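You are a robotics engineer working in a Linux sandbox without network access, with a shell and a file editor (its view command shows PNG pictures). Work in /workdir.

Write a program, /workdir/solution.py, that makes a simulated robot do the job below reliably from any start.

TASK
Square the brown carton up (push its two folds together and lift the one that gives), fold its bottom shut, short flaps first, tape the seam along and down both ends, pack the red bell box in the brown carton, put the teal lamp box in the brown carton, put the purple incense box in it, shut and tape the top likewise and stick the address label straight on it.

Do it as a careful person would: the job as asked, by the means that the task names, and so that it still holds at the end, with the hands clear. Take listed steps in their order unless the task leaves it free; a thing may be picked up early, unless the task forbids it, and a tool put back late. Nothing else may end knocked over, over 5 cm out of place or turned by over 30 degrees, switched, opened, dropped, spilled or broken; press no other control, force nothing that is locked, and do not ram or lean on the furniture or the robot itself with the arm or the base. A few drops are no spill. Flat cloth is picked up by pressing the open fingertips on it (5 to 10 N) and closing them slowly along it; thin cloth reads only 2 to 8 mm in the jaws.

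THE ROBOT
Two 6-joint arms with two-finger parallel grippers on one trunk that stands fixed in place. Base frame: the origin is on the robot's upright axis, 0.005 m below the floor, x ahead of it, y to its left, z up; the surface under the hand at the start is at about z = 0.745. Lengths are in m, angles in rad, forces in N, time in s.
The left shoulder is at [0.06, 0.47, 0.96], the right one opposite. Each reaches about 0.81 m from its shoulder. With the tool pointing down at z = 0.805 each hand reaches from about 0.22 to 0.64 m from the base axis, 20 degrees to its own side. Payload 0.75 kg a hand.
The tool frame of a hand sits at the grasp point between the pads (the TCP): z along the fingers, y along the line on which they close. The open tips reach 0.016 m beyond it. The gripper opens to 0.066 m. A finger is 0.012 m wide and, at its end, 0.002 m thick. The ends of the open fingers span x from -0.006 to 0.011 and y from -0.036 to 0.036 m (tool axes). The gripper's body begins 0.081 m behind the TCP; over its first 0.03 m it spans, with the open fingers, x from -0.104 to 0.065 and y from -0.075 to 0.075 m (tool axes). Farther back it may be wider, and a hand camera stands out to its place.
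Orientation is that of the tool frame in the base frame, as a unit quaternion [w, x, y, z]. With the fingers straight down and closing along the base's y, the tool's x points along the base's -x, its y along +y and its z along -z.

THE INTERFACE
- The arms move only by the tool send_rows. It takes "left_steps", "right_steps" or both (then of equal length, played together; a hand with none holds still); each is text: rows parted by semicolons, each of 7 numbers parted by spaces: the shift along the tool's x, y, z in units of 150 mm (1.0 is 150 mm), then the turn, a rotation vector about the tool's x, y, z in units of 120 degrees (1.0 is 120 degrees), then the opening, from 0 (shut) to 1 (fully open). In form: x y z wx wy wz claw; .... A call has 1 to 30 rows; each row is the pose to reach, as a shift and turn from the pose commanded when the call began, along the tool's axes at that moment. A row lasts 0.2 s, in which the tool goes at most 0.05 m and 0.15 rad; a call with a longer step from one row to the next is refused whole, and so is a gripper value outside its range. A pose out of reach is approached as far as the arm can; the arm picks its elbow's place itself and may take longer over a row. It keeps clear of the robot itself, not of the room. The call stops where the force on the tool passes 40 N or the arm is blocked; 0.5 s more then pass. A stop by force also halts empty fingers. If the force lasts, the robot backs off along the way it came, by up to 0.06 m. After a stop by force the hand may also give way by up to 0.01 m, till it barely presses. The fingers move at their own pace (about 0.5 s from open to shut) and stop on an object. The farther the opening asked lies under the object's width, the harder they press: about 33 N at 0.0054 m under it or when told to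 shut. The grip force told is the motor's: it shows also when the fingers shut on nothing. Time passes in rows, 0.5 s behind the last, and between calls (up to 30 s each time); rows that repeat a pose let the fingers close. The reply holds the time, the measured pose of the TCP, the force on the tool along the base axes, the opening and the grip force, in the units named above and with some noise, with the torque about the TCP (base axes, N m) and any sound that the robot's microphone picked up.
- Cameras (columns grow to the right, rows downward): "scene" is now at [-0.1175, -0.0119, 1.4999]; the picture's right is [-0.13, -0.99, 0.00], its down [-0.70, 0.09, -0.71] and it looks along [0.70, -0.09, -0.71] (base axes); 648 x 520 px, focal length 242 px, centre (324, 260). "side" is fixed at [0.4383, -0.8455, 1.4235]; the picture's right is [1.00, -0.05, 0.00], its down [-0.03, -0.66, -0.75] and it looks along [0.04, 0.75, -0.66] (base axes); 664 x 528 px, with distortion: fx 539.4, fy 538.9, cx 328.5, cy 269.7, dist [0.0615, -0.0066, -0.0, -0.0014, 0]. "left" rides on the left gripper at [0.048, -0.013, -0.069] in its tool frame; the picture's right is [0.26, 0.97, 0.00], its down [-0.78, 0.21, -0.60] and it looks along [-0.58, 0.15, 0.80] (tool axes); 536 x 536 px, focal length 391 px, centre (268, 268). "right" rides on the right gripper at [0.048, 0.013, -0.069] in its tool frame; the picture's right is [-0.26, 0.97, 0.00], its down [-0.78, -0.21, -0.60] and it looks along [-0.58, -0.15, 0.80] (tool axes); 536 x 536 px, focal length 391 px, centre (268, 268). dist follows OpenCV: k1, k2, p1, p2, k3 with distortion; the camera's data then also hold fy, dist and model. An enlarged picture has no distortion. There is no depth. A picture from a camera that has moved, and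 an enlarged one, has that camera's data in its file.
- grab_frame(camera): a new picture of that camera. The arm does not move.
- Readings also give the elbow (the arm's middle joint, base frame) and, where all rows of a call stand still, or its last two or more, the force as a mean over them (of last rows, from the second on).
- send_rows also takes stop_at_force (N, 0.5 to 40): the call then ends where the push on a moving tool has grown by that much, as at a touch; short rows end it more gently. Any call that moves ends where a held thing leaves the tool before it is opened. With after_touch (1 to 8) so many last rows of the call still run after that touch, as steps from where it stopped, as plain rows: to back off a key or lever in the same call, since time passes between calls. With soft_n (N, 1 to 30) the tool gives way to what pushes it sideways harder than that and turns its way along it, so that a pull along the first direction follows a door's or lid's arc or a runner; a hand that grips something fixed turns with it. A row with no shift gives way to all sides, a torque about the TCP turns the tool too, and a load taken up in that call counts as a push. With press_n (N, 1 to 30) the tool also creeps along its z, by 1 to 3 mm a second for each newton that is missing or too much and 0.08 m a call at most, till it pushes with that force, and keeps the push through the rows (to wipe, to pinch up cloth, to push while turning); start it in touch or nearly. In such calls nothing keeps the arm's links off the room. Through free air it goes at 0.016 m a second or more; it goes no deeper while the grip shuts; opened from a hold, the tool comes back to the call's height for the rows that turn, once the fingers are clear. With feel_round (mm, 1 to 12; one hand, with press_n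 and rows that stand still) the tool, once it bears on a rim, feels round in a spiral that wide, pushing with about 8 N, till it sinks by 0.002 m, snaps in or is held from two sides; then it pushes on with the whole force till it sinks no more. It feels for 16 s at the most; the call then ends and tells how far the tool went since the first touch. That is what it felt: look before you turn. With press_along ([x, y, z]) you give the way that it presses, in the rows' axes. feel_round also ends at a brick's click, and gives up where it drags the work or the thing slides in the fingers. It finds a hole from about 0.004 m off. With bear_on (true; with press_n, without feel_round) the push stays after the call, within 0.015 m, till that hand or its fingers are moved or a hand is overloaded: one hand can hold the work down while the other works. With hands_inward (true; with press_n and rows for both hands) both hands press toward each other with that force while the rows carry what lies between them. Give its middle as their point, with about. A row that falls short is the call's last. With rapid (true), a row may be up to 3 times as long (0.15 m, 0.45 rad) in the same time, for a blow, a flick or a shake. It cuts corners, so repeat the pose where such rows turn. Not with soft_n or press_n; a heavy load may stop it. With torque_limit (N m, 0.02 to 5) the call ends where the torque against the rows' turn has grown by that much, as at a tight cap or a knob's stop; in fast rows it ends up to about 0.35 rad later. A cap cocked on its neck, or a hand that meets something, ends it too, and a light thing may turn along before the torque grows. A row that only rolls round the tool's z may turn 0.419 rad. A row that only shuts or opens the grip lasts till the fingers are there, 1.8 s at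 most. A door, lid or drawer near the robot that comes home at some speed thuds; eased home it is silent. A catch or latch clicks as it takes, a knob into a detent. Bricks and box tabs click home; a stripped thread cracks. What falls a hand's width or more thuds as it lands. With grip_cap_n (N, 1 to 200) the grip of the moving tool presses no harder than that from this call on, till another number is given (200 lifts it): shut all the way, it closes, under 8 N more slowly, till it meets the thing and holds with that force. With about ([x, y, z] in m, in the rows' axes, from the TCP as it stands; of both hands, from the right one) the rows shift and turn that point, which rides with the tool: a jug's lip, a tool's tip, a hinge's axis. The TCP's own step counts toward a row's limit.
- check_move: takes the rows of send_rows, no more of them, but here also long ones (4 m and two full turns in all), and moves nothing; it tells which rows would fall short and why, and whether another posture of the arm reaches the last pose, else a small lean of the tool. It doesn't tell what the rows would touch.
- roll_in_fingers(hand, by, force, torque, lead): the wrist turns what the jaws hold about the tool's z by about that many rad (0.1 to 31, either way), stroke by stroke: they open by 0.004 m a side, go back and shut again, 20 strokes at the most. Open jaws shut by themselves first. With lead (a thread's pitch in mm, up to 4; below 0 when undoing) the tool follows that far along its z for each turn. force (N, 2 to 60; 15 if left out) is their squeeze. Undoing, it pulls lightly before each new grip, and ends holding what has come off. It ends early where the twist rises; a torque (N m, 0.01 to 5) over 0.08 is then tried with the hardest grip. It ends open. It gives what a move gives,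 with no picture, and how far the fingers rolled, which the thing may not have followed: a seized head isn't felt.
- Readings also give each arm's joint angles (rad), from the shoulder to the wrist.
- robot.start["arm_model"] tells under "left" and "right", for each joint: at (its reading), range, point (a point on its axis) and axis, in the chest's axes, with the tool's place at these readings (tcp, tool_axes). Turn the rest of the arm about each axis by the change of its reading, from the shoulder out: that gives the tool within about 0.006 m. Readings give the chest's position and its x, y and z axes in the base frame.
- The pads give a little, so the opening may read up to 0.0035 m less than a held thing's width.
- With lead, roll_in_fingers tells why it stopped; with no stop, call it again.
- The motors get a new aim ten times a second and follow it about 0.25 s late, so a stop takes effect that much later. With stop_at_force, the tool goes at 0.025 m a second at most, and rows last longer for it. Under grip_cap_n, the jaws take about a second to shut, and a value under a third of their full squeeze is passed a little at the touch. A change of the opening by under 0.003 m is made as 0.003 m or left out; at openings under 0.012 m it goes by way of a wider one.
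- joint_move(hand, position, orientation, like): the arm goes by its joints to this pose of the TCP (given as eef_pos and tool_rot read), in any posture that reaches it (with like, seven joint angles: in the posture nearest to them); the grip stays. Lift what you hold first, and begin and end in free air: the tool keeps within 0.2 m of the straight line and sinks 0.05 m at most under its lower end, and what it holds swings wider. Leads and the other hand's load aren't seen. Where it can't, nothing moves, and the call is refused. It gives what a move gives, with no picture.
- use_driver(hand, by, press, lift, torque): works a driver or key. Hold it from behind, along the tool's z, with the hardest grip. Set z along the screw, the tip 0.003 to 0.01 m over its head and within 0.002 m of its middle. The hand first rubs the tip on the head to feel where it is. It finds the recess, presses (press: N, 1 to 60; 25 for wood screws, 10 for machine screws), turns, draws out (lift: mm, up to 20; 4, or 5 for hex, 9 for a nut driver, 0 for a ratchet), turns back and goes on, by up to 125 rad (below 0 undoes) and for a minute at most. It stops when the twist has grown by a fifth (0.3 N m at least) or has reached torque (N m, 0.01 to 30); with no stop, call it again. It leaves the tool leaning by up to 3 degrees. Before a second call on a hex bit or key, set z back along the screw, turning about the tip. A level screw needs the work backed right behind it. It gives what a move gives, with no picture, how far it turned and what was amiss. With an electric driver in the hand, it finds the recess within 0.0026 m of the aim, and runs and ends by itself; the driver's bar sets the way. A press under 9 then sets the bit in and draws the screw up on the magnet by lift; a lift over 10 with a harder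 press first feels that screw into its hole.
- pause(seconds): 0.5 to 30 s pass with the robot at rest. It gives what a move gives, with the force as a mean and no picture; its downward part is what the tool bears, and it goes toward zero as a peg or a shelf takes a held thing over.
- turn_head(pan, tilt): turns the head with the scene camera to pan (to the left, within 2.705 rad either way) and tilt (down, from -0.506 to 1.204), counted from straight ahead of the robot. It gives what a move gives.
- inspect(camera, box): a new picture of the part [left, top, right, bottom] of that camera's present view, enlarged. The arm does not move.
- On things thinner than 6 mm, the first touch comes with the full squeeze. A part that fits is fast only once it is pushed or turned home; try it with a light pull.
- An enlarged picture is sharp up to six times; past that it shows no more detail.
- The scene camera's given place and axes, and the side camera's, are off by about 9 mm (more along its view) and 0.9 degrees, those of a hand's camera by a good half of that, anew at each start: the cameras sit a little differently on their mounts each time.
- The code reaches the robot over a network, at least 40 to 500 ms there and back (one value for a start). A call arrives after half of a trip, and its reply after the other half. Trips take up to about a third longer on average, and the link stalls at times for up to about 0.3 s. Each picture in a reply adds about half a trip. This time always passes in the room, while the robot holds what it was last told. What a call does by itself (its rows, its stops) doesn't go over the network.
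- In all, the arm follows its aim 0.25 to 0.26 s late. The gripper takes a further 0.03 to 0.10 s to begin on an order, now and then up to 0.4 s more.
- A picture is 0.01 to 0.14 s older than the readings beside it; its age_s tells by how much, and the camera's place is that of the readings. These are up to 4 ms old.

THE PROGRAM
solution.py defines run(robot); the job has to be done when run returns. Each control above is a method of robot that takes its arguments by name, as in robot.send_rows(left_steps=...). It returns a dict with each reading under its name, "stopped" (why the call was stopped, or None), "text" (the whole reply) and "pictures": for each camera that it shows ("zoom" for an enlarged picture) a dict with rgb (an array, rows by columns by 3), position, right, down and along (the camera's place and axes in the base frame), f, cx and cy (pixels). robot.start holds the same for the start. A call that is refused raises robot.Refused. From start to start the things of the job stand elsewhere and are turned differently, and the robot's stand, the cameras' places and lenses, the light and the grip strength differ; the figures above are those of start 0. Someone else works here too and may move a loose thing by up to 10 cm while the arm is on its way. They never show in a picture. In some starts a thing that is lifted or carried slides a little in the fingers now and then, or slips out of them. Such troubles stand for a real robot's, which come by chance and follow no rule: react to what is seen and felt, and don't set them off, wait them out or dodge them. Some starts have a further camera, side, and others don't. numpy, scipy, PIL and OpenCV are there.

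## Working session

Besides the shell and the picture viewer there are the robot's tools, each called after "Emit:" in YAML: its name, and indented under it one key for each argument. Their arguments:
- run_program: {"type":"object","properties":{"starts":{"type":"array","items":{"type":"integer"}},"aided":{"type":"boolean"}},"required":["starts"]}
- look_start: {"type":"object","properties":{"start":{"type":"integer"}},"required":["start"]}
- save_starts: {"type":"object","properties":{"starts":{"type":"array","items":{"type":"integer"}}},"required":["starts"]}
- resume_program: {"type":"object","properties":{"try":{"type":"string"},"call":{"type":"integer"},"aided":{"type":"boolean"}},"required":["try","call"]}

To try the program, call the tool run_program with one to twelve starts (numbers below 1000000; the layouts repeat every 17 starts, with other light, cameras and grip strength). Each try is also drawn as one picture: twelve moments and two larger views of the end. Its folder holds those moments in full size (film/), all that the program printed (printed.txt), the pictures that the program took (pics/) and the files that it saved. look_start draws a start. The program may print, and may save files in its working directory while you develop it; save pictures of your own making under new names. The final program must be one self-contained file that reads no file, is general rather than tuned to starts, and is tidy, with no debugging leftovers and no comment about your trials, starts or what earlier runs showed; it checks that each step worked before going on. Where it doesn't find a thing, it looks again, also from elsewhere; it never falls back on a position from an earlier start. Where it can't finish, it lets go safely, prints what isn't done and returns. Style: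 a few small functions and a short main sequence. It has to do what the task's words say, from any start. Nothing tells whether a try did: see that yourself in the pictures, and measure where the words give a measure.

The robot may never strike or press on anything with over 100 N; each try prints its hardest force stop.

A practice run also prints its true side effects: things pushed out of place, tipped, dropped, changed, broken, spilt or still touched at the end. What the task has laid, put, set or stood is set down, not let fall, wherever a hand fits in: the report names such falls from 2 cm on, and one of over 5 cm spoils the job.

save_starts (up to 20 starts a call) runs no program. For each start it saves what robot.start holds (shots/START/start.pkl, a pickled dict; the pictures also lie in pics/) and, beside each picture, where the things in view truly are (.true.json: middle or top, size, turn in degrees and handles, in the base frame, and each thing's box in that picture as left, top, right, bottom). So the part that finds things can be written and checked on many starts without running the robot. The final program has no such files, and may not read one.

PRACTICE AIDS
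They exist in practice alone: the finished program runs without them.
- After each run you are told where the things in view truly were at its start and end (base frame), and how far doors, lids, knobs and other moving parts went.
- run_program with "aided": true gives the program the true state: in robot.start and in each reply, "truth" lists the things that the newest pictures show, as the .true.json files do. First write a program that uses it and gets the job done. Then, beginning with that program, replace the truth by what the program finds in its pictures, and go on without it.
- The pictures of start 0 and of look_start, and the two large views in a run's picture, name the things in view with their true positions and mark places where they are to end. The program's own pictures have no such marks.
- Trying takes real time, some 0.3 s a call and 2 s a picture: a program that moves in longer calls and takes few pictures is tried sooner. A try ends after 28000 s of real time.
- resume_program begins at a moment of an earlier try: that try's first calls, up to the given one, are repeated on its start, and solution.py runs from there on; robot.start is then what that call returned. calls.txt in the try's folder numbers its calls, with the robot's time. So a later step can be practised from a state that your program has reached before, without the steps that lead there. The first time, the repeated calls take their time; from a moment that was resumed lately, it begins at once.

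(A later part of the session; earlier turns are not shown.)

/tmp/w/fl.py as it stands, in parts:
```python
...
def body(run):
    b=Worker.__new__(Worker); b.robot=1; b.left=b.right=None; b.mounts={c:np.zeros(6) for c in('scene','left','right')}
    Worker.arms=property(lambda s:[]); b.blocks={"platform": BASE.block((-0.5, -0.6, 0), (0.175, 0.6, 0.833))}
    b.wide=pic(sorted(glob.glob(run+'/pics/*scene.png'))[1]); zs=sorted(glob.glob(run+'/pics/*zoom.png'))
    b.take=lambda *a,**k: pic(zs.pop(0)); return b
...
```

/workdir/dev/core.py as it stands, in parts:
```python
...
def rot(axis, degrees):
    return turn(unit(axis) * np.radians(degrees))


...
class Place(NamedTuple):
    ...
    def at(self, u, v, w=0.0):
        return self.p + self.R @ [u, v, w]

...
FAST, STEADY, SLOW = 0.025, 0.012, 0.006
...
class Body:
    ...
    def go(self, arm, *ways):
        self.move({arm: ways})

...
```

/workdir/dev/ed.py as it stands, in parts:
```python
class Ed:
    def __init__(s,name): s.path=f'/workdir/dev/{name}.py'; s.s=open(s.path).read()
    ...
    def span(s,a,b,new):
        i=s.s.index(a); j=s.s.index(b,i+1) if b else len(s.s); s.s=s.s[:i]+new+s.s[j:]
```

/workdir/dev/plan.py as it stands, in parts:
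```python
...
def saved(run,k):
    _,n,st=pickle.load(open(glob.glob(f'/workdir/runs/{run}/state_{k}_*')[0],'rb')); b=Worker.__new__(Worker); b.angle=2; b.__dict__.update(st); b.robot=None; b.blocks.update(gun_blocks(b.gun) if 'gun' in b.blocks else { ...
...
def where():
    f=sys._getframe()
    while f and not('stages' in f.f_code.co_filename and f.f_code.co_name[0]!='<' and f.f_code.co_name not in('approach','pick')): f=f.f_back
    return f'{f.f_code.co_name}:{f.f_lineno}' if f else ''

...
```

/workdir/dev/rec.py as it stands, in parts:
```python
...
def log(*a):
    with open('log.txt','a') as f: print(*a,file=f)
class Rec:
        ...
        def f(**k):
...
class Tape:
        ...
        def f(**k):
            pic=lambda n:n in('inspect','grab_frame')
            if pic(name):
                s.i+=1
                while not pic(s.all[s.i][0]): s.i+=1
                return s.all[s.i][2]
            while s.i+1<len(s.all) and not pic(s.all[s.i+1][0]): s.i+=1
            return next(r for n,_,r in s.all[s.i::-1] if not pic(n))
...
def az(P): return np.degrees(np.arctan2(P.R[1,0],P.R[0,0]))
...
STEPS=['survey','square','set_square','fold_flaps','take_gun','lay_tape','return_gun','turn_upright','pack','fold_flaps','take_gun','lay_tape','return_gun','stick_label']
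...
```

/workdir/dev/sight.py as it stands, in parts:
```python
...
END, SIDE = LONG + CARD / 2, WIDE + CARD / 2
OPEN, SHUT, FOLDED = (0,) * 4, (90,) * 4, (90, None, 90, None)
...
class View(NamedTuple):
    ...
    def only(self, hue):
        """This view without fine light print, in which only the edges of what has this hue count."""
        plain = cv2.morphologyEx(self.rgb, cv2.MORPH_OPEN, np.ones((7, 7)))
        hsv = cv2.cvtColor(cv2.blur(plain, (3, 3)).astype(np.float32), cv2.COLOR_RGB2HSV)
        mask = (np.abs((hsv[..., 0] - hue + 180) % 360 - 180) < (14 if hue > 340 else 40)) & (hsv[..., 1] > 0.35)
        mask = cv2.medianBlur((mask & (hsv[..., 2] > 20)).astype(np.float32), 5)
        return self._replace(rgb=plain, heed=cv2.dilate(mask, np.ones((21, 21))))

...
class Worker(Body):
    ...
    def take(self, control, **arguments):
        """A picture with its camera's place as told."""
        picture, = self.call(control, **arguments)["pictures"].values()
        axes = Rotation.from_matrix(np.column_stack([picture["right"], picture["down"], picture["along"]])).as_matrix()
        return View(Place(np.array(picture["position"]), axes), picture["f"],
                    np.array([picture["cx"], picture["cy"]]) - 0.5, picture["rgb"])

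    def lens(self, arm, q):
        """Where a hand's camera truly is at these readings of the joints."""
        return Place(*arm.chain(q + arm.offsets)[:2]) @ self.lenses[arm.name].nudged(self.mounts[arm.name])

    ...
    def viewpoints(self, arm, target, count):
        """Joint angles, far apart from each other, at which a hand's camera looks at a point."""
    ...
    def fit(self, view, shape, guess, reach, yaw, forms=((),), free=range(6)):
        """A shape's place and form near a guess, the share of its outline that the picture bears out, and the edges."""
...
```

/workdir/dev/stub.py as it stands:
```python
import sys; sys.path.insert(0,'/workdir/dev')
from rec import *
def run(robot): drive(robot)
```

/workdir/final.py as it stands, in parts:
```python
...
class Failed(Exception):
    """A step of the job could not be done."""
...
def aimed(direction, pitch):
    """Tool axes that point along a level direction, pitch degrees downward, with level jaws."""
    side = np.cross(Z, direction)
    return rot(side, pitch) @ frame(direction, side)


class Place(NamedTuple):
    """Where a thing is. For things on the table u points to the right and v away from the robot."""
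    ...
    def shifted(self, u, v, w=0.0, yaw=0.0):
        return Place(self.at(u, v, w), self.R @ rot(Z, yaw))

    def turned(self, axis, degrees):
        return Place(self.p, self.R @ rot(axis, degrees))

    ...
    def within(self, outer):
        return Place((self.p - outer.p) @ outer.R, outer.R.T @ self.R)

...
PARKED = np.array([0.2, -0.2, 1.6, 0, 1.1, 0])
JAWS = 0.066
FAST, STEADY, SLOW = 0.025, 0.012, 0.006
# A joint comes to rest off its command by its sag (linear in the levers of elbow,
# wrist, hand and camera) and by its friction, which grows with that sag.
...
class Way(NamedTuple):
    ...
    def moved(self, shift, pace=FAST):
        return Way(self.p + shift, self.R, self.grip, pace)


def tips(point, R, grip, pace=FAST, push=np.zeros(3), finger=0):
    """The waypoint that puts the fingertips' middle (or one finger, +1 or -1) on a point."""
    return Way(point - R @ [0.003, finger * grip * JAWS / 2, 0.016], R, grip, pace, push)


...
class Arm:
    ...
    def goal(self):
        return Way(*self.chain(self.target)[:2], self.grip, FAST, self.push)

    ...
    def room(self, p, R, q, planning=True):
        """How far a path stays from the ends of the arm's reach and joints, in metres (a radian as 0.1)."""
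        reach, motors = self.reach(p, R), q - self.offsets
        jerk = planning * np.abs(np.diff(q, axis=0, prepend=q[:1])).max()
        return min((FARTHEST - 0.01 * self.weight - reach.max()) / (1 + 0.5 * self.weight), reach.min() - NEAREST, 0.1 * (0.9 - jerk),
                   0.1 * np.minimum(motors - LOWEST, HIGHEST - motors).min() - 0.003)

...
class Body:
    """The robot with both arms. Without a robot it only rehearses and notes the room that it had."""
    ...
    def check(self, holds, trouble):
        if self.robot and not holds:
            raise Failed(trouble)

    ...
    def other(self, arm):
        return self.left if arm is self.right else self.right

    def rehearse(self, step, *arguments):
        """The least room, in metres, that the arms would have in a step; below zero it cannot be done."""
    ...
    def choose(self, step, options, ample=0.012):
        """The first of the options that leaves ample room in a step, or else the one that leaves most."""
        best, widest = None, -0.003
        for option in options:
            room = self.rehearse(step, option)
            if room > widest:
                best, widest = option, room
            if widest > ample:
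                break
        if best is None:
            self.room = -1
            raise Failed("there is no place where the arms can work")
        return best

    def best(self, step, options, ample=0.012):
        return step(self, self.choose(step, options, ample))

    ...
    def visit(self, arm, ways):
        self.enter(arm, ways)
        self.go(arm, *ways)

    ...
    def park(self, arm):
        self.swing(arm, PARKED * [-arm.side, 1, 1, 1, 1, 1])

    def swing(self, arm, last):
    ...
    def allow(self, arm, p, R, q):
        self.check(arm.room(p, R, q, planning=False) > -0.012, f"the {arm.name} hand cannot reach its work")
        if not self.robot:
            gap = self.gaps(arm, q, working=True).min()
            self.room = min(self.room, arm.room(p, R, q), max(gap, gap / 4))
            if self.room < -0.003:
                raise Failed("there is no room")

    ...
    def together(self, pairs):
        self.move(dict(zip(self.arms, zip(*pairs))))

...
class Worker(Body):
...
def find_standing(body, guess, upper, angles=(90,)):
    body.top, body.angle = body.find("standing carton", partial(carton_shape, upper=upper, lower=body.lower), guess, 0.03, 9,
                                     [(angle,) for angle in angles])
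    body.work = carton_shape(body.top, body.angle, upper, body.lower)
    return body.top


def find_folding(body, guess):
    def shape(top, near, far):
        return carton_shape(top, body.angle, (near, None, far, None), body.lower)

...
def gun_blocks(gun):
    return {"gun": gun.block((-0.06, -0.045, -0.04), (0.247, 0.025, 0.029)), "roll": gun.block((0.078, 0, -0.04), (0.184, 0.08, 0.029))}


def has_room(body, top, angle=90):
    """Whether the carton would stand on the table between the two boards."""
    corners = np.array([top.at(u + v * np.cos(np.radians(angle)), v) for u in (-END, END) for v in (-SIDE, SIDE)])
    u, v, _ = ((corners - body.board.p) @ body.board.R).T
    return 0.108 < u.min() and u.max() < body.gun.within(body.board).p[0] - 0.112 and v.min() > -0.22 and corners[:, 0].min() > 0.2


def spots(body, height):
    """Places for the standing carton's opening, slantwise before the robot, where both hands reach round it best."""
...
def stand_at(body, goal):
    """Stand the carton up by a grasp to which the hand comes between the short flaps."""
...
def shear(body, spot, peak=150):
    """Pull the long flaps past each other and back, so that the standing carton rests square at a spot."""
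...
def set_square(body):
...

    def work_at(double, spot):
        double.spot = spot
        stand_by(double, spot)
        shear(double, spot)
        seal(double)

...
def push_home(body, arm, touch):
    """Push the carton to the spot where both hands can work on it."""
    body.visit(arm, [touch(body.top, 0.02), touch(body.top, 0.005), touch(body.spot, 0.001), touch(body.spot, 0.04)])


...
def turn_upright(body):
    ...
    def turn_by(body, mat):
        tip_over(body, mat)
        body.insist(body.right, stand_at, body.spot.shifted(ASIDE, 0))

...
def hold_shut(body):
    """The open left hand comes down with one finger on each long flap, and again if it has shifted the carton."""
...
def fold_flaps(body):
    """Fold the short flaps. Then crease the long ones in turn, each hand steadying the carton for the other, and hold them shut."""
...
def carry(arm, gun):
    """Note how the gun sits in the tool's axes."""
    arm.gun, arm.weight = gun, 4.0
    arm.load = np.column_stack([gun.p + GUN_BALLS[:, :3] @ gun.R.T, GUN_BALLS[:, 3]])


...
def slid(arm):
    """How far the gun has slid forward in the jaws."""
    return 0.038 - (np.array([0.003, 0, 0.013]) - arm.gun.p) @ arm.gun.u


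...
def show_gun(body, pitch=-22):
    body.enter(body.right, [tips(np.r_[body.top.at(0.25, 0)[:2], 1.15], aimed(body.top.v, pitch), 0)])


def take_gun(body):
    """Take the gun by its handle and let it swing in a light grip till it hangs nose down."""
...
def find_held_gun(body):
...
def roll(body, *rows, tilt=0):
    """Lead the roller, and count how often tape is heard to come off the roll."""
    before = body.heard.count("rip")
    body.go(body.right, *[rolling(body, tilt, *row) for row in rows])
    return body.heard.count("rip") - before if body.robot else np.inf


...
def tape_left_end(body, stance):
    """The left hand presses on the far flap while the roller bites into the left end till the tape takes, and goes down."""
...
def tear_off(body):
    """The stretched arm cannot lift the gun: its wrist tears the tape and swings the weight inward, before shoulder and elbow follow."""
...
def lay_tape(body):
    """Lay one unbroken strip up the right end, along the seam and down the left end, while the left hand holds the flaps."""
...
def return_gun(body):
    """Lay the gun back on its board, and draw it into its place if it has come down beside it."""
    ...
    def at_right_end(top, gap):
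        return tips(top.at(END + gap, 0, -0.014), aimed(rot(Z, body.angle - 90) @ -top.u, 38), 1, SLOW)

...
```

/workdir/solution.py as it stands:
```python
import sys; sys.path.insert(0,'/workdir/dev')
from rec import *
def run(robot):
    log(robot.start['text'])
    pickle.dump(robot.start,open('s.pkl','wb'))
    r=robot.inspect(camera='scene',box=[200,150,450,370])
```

```bash
cd /workdir && cat dev/ed.py | head -20; cat > /tmp/w/e11.py <<'E'
import sys; sys.path.insert(0,'/workdir/dev')
from ed import Ed
with Ed('stages') as e:
    e('''    grasps = itertools.product((0, 0.05, -0.05), (14, 28, -15, 38, -30))
    body.best(stand_up, [(goal, offset, sidle) for offset, sidle in grasps if abs(offset - 0.0016 * sidle) < 0.08], 0.009)''',
'''    grasps = itertools.product((14, 28, 38, -8, -15), (0, 0.025, 0.05, -0.025, -0.05, 0.075))
    body.best(stand_up, [(goal, offset, sidle) for sidle, offset in grasps if abs(offset - 0.0016 * sidle) < 0.08], 0.009)''')
    e('''def tip_over(body, mat):''','''def push_along(body, arm):
    def at_end(top, gap):
        inward = rot(Z, body.angle - 90) @ top.u * arm.side
        return tips(top.at(-arm.side * (END + gap), 0, -0.014 if body.lower == SHUT else -0.05), aimed(inward, 38), 1, SLOW)

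    push_home(body, arm, at_end)


def tip_over(body, mat):''')
    e('''    def at_right_end(top, gap):
        return tips(top.at(END + gap, 0, -0.014), aimed(rot(Z, body.angle - 90) @ -top.u, 38), 1, SLOW)

''','')
    e('''    push_home(body, body.right, at_right_end)
''','''    push_along(body, body.right)
''')
    e('''each hand steadying the carton for the other, and hold them shut."""''','''each hand steadying the carton for the other."""''')
    e('''on_far(47, 0.4, 0.16))])
    hold_shut(body)
''','''on_far(47, 0.4, 0.16))])
''')
    e('''    body.visit(body.left, [above, press])
''','''    body.visit(body.left, [above, press])
    body.ease(body.left)
''')
    e('0.0004 * twist - depth','min(0.0006 * twist, 0.011) - depth')
    e('''    roll(body, (-WALL - 0.004, -depth, 66, 0.002), tilt=tilt)
    body.go(body.left, above)
    body.park(body.left)
    return stuck == 2
''','''    roll(body, (-WALL - 0.004, -depth, 66, 0.002), tilt=tilt)
    return stuck == 2
''')
    e('''    above = press.moved(0.03 * Z + 0.01 * (top.v - top.u))
''','')
    e('[above, press])','[press.moved(0.03 * Z + 0.01 * (top.v - top.u)), press])')
    e('''    body.go(body.left, body.left.goal.moved(0.04 * Z - 0.03 * body.top.u))
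    body.park(body.left)
    rips =''','''    lift_left(body, -0.03, 0, 0.04)
    rips =''')
    e('''    ended = body.best(tape_left_end, itertools.product((0, -6, 6, -12, 12), (-0.07, -0.085), (35, 43, 27), (38, 30)))
    tear_off(body)
    return rips >= 4 and ended
''','''    stance = body.choose(tape_left_end, itertools.product((0, -6, 6, -12, 12), (-0.07, -0.085), (35, 43, 27), (38, 30)))
    try:
        return tape_left_end(body, stance) and rips >= 4
    finally:
        lift_left(body, -0.01, 0.01, 0.03)
        tear_off(body)
''')
    e('''def tape_left_half(body):''','''def lift_left(body, *shift):
    body.go(body.left, body.left.goal.moved(body.top.R @ shift))
    body.park(body.left)


def tape_left_half(body):''')
    e('''    for _ in range(5):
        find_held_gun(body)
        if abs(slid(body.right)) > 0.012:
            for step in (return_gun, take_gun, find_held_gun):
                step(body)
        find_standing(body, body.top, FOLDED)
        body.heard = []
        if body.best(tape_right_half, (0, 4, 8, 12), 0.002) and tape_left_half(body):
            return
        body.together([[arm.goal.moved(0.06 * Z, STEADY) for arm in body.arms]])
        show_gun(body)
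        hold_shut(body)
    raise Failed("the tape does not take")
''','''    with suppress(Failed):
        find_held_gun(body)
        find_standing(body, body.top, FOLDED)
        body.heard = []
        if body.best(tape_right_half, (0, 4, 8, 12), 0.002) and tape_left_half(body):
            return True
    with suppress(Failed):
        body.go(body.right, body.right.goal.moved(0.06 * Z, STEADY))
    lift_left(body, 0, 0, 0.07)
    return False
''')
    e('''(arm.pose @ arm.gun).turned(X, 90), 0.02, 20)
    carry(arm, side.turned(X, -90).within(arm.pose))
''','''(arm.pose @ arm.gun).turned(X, 90), 0.02, 20)
    carry(arm, side.turned(X, -90).within(arm.pose))
    body.check(abs(slid(arm)) < 0.012, "the tape gun has slid in the hand")
''')
    e('''    body.blocks.update(gun_blocks(gun))
    find_standing(body, body.top, FOLDED)


def seal(body):
    for step in (fold_flaps, take_gun, lay_tape, return_gun):
        step(body)
''','''    body.blocks.update(gun_blocks(gun))


def tape(body):
    """Tape the folded flaps. Where a strip fails, push the carton back to its spot and begin again with a fresh grasp."""
    for _ in range(5):
        hold_shut(body)
        take_gun(body)
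        taped = lay_tape(body)
        return_gun(body)
        if taped:
            return find_standing(body, body.top, FOLDED)
        astray = find_folding(body, body.top).within(body.spot).p[0]
        if abs(astray) > 0.015:
            with suppress(Failed):
                body.best(lambda body, name: push_along(body, getattr(body, name)), ["right" if astray > 0 else "left"])
                find_folding(body, body.spot)
    raise Failed("the tape does not take")


def seal(body):
    fold_flaps(body)
    tape(body)
''')
with Ed('core') as e:
    e('''    def wait(self, seconds):''','''    def ease(self, arm):
        """Take most of the allowance for friction off an arm that stays and presses, since it reads as force."""
        arm.heading = 0.4 * arm.heading
        self.go(arm, arm.goal)

    def wait(self, seconds):''')
with Ed('sight') as e:
    e('''        """A picture from a hand's camera, which goes over the blocks for it if that hand is free."""
        before, free = arm.target, arm.grip > 0 and not arm.push.any()
        for q in self.viewpoints(arm, blocks[0][0], int(free)):
            self.swing(arm, q)
        view = self.take("grab_frame", camera=arm.name)._replace(place=self.lens(arm, arm.q))
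        if free:
            self.swing(arm, before)
        return view
''','''        """A picture from the camera of a free hand, which goes over the blocks for it."""
        before = arm.target
        self.check(arm.grip > 0 and not arm.push.any(), f"the {arm.name} hand is not free")
        for q in self.viewpoints(arm, blocks[0][0], 1):
            self.swing(arm, q)
        view = self.take("grab_frame", camera=arm.name)._replace(place=self.lens(arm, arm.q))
        self.swing(arm, before)
        return view
''')
    e('''        blocks, fits = [block for form in forms for block in shape(guess, *form)], {0: None}
        for more, look in enumerate([self.zoom, self.zoom, partial(self.peek, self.right), partial(self.peek, self.left)]):
            reach, yaw = (max(reach, 0.12), max(yaw, 30)) if more else (reach, yaw)
            with suppress(Failed):
                view = look(blocks, 0.7 * reach)
                found, share, _ = self.fit(view.only(hue) if hue else view, shape, guess, reach, yaw, forms, free)
                fits[share] = found
            if max(fits) > (0.52 if more else 0.62):
                return fits[max(fits)]
''','''        blocks, fits = [block for form in forms for block in shape(guess, *form)], {0: None}
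        for look, round_about, enough in [(self.zoom, (0, 0), 0.62), (self.zoom, (0.055, 30), 0.62), (self.zoom, (0.12, 30), 0.52),
                                          *[(partial(self.peek, arm), (0.12, 30), 0.52) for arm in (self.right, self.left)]]:
            reach, yaw = map(max, (reach, yaw), round_about)
            with suppress(Failed):
                view = look(blocks, 0.7 * reach)
                found, share, _ = self.fit(view.only(hue) if hue else view, shape, guess, reach, yaw, forms, free)
                fits[share] = found
            if max(fits) > enough:
                return fits[max(fits)]
''')
E
python3 /tmp/w/e11.py; sed -n '/^def search/,/^class Worker/p' dev/sight.py
```

```text
class Ed:
    def __init__(s,name): s.path=f'/workdir/dev/{name}.py'; s.s=open(s.path).read()
    def __enter__(s): return s
    def __exit__(s,t,*a):
        if not t: open(s.path,'w').write(s.s)
    def __call__(s,a,b):
        assert a in s.s,a
        s.s=s.s.replace(a,b)
    def span(s,a,b,new):
        i=s.s.index(a); j=s.s.index(b,i+1) if b else len(s.s); s.s=s.s[:i]+new+s.s[j:]
def search(view, shape, guess, reach, yaw, forms):
    """The place and form, on a grid round a guess, at which a shape's outline meets most edges."""
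    scale = view.scale(guess.p)
    across, down = view.slopes(max(1.0, 0.0012 * scale))
    spread = np.ones((1 + 2 * round(0.0015 * scale),) * 2)
    planes = [cv2.dilate(np.tanh(norm(across * np.cos(a) + down * np.sin(a)) * scale / 30), spread) for a in np.arange(8) * np.pi / 8]
    planes = np.array([np.pad(plane + 0.45 * view.heed * view.hidden, 1) for plane in planes])
    steps = np.arange(-reach, reach + 0.002, 0.004)
    shifts = np.array([(u, v, 0) for u in steps for v in steps])
    best = (-1, guess, forms[0])
    for form in forms:
        blocks = shape(guess, *form)
        owners, spots, normals = outline(view, blocks, [])
        some = slice(None, None, 1 + len(spots) // 250)
        points = (on_blocks(blocks, owners[some], spots[some]) - guess.p) @ guess.R
        angles = np.arctan2(normals[some, 1], normals[some, 0])
        for turned in np.linspace(-yaw, yaw, 3 + 2 * int(2.5 * yaw * norm(points).max())) if len(points) else []:
            pixels = view.pixels(guess.p + (points @ rot(Z, turned).T + shifts[:, None]) @ guess.R.T)
            columns, rows = np.clip(pixels + 1.5, 0, np.array(planes.shape[:0:-1]) - 1).astype(int).T
            scores = planes[np.round((angles - np.radians(turned)) * 8 / np.pi).astype(int)[:, None] % 8, rows, columns].mean(axis=0)
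            scores *= 1 if form is forms[0] else 0.93
            if scores.max() > best[0]:
                best = scores.max(), guess.shifted(*shifts[scores.argmax()], turned), form
    return best[1:]


def refine(view, shape, place, form, hiders, free):
    """Fit a shape's place, in the free ones of its six ways, and its form to the picture's edges."""
    def changed(x):
        return place.nudged(x[:len(free)] @ np.eye(6)[list(free)]), *(form + 100 * x[len(free):])

    x = np.zeros(len(free) + len(form))
    for reach in (0.006, 0.006, 0.003, 0.0015, 0.001) if len(free) > 3 else (0.003, 0.0015, 0.001):
        edges = Edges(view, shape(*changed(x)), hiders, reach)
        x = least_squares(lambda x: np.r_[edges.misfit(view, shape(*changed(x))), x], x, loss="cauchy", f_scale=0.5).x
    share = (np.abs(edges.misfit(view, shape(*changed(x)))) < 1) @ np.minimum(edges.strength / 0.012, 1) / edges.sought
    return changed(x), share, edges


class Worker(Body):
```

```bash
cd /workdir && cat > /tmp/w/e12.py <<'E'
import sys; sys.path.insert(0,'/workdir/dev')
from ed import Ed
with Ed('stages') as e:
    e('''def push_along(body, arm):
    def at_end(top, gap):''','''def push_along(body):
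    """Push the carton home by the end that stands out."""
    def at_end(top, gap):''')
    e('''    push_home(body, arm, at_end)
''','''    arm = body.right if body.top.within(body.spot).p[0] > 0 else body.left
    push_home(body, arm, at_end)
''')
    e('push_along(body, body.right)','push_along(body)')
    e('''        astray = find_folding(body, body.top).within(body.spot).p[0]
        if abs(astray) > 0.015:
            with suppress(Failed):
                body.best(lambda body, name: push_along(body, getattr(body, name)), ["right" if astray > 0 else "left"])
                find_folding(body, body.spot)
''','''        if abs(find_folding(body, body.top).within(body.spot).p[0]) > 0.015 and body.rehearse(push_along) > 0:
            push_along(body)
            body.top = body.spot
''')
    e('''    lift_left(body, 0, 0, 0.07)
''','''    show_gun(body)
    lift_left(body, 0, 0, 0.07)
''')
    e('''        body.go(body.left, body.left.goal.moved(body.top.R @ shift))''','') if 0 else 0
with Ed('rec') as e:
    e("'take_gun','lay_tape','return_gun'","'tape',None,None")
    e("""        pickle.dump((i,R.n,""","""        if not STEPS[i]: continue
        pickle.dump((i,R.n,""")
    e("""    al=Body.allow
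""","""    def init(s,*a):
        Exception.__init__(s,*a); f=sys._getframe(1); o=f.f_locals.get('self') or f.f_locals.get('body')
        if getattr(o,'robot',None): log(f'[{R.n}] RAISED',where(),*a)
    Failed.__init__=init
    al=Body.allow
""")
E
python3 /tmp/w/e12.py; cat odd.sh; cat > /tmp/w/wk.py <<'E'
import sys; sys.path.insert(0,'/workdir/dev')
from plan import *
ch=Body.choose; depth=[0]
def choose(b,step,options,*a):
    depth[0]+=1; t=time.time()
    try: o=ch(b,step,options,*a); r=b.rehearse(step,o) if depth[0]==1 else 0
    finally: depth[0]-=1
    if not depth[0] and step.__name__ in('work_at','stand_up','tape_left_end'): print('  ',step.__name__,(o.within(b.board).p[:2].round(2),round(az(o))) if isinstance(o,Place) else [x for x in o if not isinstance(x,Place)],round(1000*r),f'{time.time()-t:.0f}s',end='')
    return o
Body.choose=choose
for run in sys.argv[2:]:
    k=int(sys.argv[1]); b=saved(run,k); b.room=np.inf; print(run,end='')
    try: getattr(stages,STEPS[k])(b); seal(b) if k==2 else 0
    except Failed as e: print(' FAILED',e,end='')
    print()
E
python3 /tmp/w/wk.py 2 103_start58 111_start78 111_start77 109_start60 109_start72 109_start67 109_start65 103_start52
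```

```text
#!/bin/bash
# odd.sh RUNPREFIX: only the unusual lines of the logs
cd /workdir; python3 - "$@" <<'P'
import sys,glob,re
for d in sorted(glob.glob(f'runs/{sys.argv[1]}*')):
    print('##',d[5:]); steps=[]
    for l in open(d+'/log.txt'):
        l=re.sub(r' +',' ',l.strip()).replace('; the commanded pose is now the measured one','').replace(' (the readings are from after the stop)','').replace('the force on the tool passed its limit at ','').replace('[ ','[').replace(', approached as far as the arm can','')
        if l.startswith('=='): steps.append(l.split()[1]+':'+l.split()[-2]); continue
        if 'overbend' in l and 'held thing' in l or ' rips ' in l or l.endswith('heard: snap') or l.startswith('gauge'): continue
        m=re.search(r'room (-?\d+)',l)
        if m and int(m[1])>=2: continue
        m=re.search(r'\] [a-z ]+ \[([\d., ]+)\] moved\[(.*?)\] (\S+)',l)
        if m:
            e=re.search(r'err\[(.*?)\]',l); big=max(abs(int(x)) for x in m[2].split())>15 or abs(int(m[3]))>5+9*('hand' in l)
            if float(m[1].split(',')[0])>.6 and not(e and max(abs(int(x)) for x in e[1].split())>4) and not(big and len(steps)>2 and 'box' not in l): continue
        print(re.sub(r' [bflr][bt]f=(89|90|91)','',l).replace(' carton','')[:210 if 'FAILED' in l else 130])
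    print(*steps)
P
103_start58   work_at (array([ 0.27, -0.09]), -72) -2 8s   stand_up [0.075, 14] -2 0s   tape_left_end [-6, -0.07, 27, 30] 15 0s
111_start78   work_at (array([ 0.27, -0.09]), -68) 14 2s   stand_up [-0.05, 14] 15 0s   tape_left_end [0, -0.07, 35, 38] 19 0s
111_start77   work_at (array([ 0.3 , -0.07]), -72) 10 12s   stand_up [0.075, 14] 10 0s   tape_left_end [-12, -0.07, 35, 30] 10 1s
109_start60   work_at (array([ 0.3 , -0.06]), -72) 10 10s   stand_up [0.075, 14] 10 0s   tape_left_end [-12, -0.07, 35, 30] 10 1s
109_start72   work_at (array([ 0.27, -0.06]), -68) 13 0s   stand_up [0.05, 14] 13 0s   tape_left_end [0, -0.07, 35, 38] 13 0s
109_start67   work_at (array([ 0.27, -0.04]), -68) 10 5s   stand_up [0, 14] 10 0s   tape_left_end [0, -0.07, 35, 38] 18 0s
109_start65   work_at (array([ 0.3 , -0.06]), -72) 11 13s   stand_up [0, 14] 11 0s   tape_left_end [0, -0.07, 35, 30] 13 0s
103_start52   work_at (array([ 0.32, -0.06]), -72) 12 11s   stand_up [0.025, 14] 13 0s   tape_left_end [-12, -0.07, 35, 38] 12 1s
```

```bash
cd /workdir && python3 - <<'E'
import sys; sys.path.insert(0,'/workdir/dev')
from plan import *
for run in ('103_start58','099_start41','111_start77'):
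  b=saved(run,2); print(b.board.p,az(b.board),b.gun.within(b.board).p, [(s.within(b.board).p[:2].round(3).tolist(),round(az(s))) for s in spots(b,2*HALF+FLAP)][:5])
  spot=Place(b.board.at(.27+.025*(run[-2:]=='77'),-.065,2*HALF+FLAP),rot(Z,-68-4*(run[-2:]=='77')))
  for du,dv in [(-.02,0),(0,0),(.02,0),(-.02,-.02),(0,-.02),(-.02,-.04),(0,-.04)]:
    g=spot.shifted(du,dv)
    def sh(d): d.top=g.shifted(.012,0); d.work=[]; shear(d,spot)
    print(du,dv,has_room(b,g,b.angle),[round(1000*b.rehearse(stand_up,(g,o,14))) for o in (0,.025,.05,.075)],round(1000*b.rehearse(sh)))
E
```

```text
[0.4851 0.1364 0.7476] -81.25631106068568 [ 0.7074 -0.1284  0.04  ] [([0.27, -0.065], -68), ([0.27, -0.065], -64), ([0.27, -0.04], -68), ([0.27, -0.065], -72), ([0.295, -0.065], -68)]
-0.02 0 True [-40, -34, -28, -24] -9
0 0 True [-35, -29, -24, -21] -26
0.02 0 True [-30, -25, -21, -18] -43
-0.02 -0.02 True [-22, -16, -10, -5] -2
0 -0.02 True [-17, -11, -6, -2] -19
-0.02 -0.04 False [-5, 2, 8, -2] 4
0 -0.04 False [1, 7, 10, -2] -13
[0.4262 0.1796 0.7321] -81.00275377503333 [ 0.7072 -0.1294  0.04  ] [([0.27, -0.065], -68), ([0.27, -0.065], -64), ([0.27, -0.04], -68), ([0.27, -0.065], -72), ([0.295, -0.065], -68)]
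-0.02 0 True [-22, -13, -5, 3] 60
0 0 True [-15, -6, 1, 8] 44
0.02 0 True [-8, 0, 7, 13] 27
-0.02 -0.02 True [-5, 4, 13, 18] 60
0 -0.02 True [3, 11, 17, 18] 51
-0.02 -0.04 False [12, 16, 17, 18] 60
0 -0.04 False [16, 16, 17, 18] 57
[0.5473 0.1455 0.7425] -102.22597807163068 [ 0.7715 -0.1319  0.04  ] [([0.27, -0.065], -68), ([0.27, -0.065], -64), ([0.27, -0.04], -68), ([0.27, -0.065], -72), ([0.295, -0.065], -68)]
-0.02 0 False [-19, -10, -2, 5] 18
0 0 True [-12, -4, 4, 10] 1
0.02 0 True [-5, 2, 9, 15] -15
-0.02 -0.02 False [-2, 7, 16, 23] 26
0 -0.02 False [5, 14, 22, 23] 9
-0.02 -0.04 False [15, 24, 23, 23] 30
0 -0.04 False [23, 24, 23, 23] 16
```

```bash
cd /workdir && cat > /tmp/w/e13.py <<'E'
import sys; sys.path.insert(0,'/workdir/dev')
from ed import Ed
with Ed('stages') as e:
    e('def stand_at(body, goal):','def stand_at(body, *goals):')
    e('for sidle, offset in grasps if abs(','for sidle, offset in grasps for goal in goals if abs(')
    e('''        goals = [spot.shifted(shift, 0) for shift in (-0.02, -0.01, 0, 0.01, 0.02, 0.03)]
        stand_at(body, next((goal for goal in goals if has_room(body, goal, body.angle)), goals[-1]))
''','''        rows = [[spot.shifted(u, v) for u in (-0.02, -0.01, 0, 0.01, 0.02, 0.03)] for v in (0, -0.02)]
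        stand_at(body, *[next((goal for goal in row if has_room(body, goal, body.angle)), rows[0][-1]) for row in rows])
''')
E
python3 /tmp/w/e13.py; python3 /tmp/w/wk.py 2 103_start58 111_start78 111_start77 109_start67 & python3 /tmp/w/wk.py 7 111_start84 111_start77; wait; cp dev/stub.py solution.py
```

```text
103_start58 FAILED there is no place where the arms can work
111_start78   work_at (array([ 0.27, -0.06]), -68) 13 0s   stand_up [-0.05, 14] 15 0s   tape_left_end [0, -0.07, 35, 38] 19 0s
111_start77   work_at (array([ 0.27, -0.06]), -72) 2 17s   stand_up [0.05, 14] 13 0s   tape_left_end [-12, -0.07, 35, 38] 2 1s
109_start67   work_at (array([ 0.27, -0.04]), -68) 10 5s   stand_up [0, 14] 10 0s   tape_left_end [0, -0.07, 35, 38] 18 0s
111_start84   work_at (array([ 0.27, -0.04]), -60) 10 29s   stand_up [0, 14] 27 0s
111_start77   work_at (array([ 0.27, -0.06]), -68) -3 21s   stand_up [0, 14] 15 0s
```

```bash
cd /workdir && cat > /tmp/w/e14.py <<'E'
import sys; sys.path.insert(0,'/workdir/dev')
from ed import Ed
with Ed('stages') as e:
    e.span('''        rows = [[spot.shifted(u, v)''','''
    def work_at''','''        goals = [spot.shifted(shift, 0) for shift in (-0.02, -0.01, 0, 0.01, 0.02, 0.03)]
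        goal = next((goal for goal in goals if has_room(body, goal, body.angle)), goals[-1])
        nearer = Place(goal.p - 0.02 * body.board.v, goal.R)
        stand_at(body, goal, *[nearer] * bool(has_room(body, nearer, body.angle)))
''')
    e('''        stand_at(body, goal, *[nearer] * bool(has_room(body, nearer, body.angle)))''','''        stand_at(body, [goal, nearer] if has_room(body, nearer, body.angle) else [goal])''')
    e('def stand_at(body, *goals):','def stand_at(body, goals):')
    e('stand_at, body.spot.shifted(ASIDE, 0))','stand_at, [body.spot.shifted(ASIDE, 0)])')
E
python3 /tmp/w/e14.py; python3 /tmp/w/wk.py 2 103_start58 111_start77 109_start65 & python3 - <<'E'
import sys; sys.path.insert(0,'/workdir/dev')
from plan import *
b=saved('111_start77',7); b2=saved('111_start77',8)
for blocks in (b.blocks,b2.blocks):
  for steps in [(pack,),(pack,seal),(pack,seal,stick_label)]:
    def w(d,spot):
        d.blocks=dict(blocks); d.top, d.lower, d.spot = spot.shifted(ASIDE, 0), SHUT, spot; d.park(d.right)
        for s in steps: s(d)
    print(round(1000*b.rehearse(w,b2.spot)),end=' ')
E
wait
```

```text
8 8 8 8 8 8 103_start58   work_at (array([ 0.27, -0.09]), -72) -2 13s   stand_up [0.075, 14] -2 0s   tape_left_end [-6, -0.07, 27, 30] 15 0s
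111_start77   work_at (array([ 0.3 , -0.07]), -72) 10 16s   stand_up [0.075, 14] 10 0s   tape_left_end [-12, -0.07, 35, 30] 10 1s
109_start65   work_at (array([ 0.3 , -0.06]), -72) 11 14s   stand_up [0, 14] 11 0s   tape_left_end [0, -0.07, 35, 30] 13 0s
```

```bash
cd /workdir && cat > /tmp/w/e15.py <<'E'
import sys; sys.path.insert(0,'/workdir/dev')
from ed import Ed
with Ed('stages') as e:
    e.span('''        goal = next((goal for goal in goals if has_room''','''
    def work_at''','''        stand_at(body, next((goal for goal in goals if has_room(body, goal, body.angle)), goals[-1]))
''')
    e('def stand_at(body, goals):','def stand_at(body, goal):')
    e('in grasps for goal in goals if abs(','in grasps if abs(')
    e('stand_at, [body.spot.shifted(ASIDE, 0)])','stand_at, body.spot.shifted(ASIDE, 0))')
with Ed('core') as e:
    e('best, widest = None, -0.003','best, widest = None, -PINCH')
    e('''            self.room = min(self.room, arm.room(p, R, q), max(gap, gap / 4))
            if self.room < -0.003:''','''            self.room = min(self.room, arm.room(p, R, q), max(gap, gap / 4), gap + 0.009)
            if self.room < -PINCH:''')
    e('''JAWS = 0.066
''','''JAWS = 0.066
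PINCH = 0.006  # by so much a rehearsed step may lack room, if there is no better one
''')
E
python3 /tmp/w/e15.py; python3 /tmp/w/wk.py 2 103_start58 111_start77; cat solution.py
```

```text
103_start58   work_at (array([ 0.27, -0.09]), -72) -2 8s   stand_up [0.075, 14] -2 0s   tape_left_end [-6, -0.07, 27, 30] 15 0s
111_start77   work_at (array([ 0.3 , -0.07]), -72) 10 15s   stand_up [0.075, 14] 10 0s   tape_left_end [-12, -0.07, 35, 30] 10 1s
import sys; sys.path.insert(0,'/workdir/dev')
from rec import *
def run(robot): drive(robot)
```

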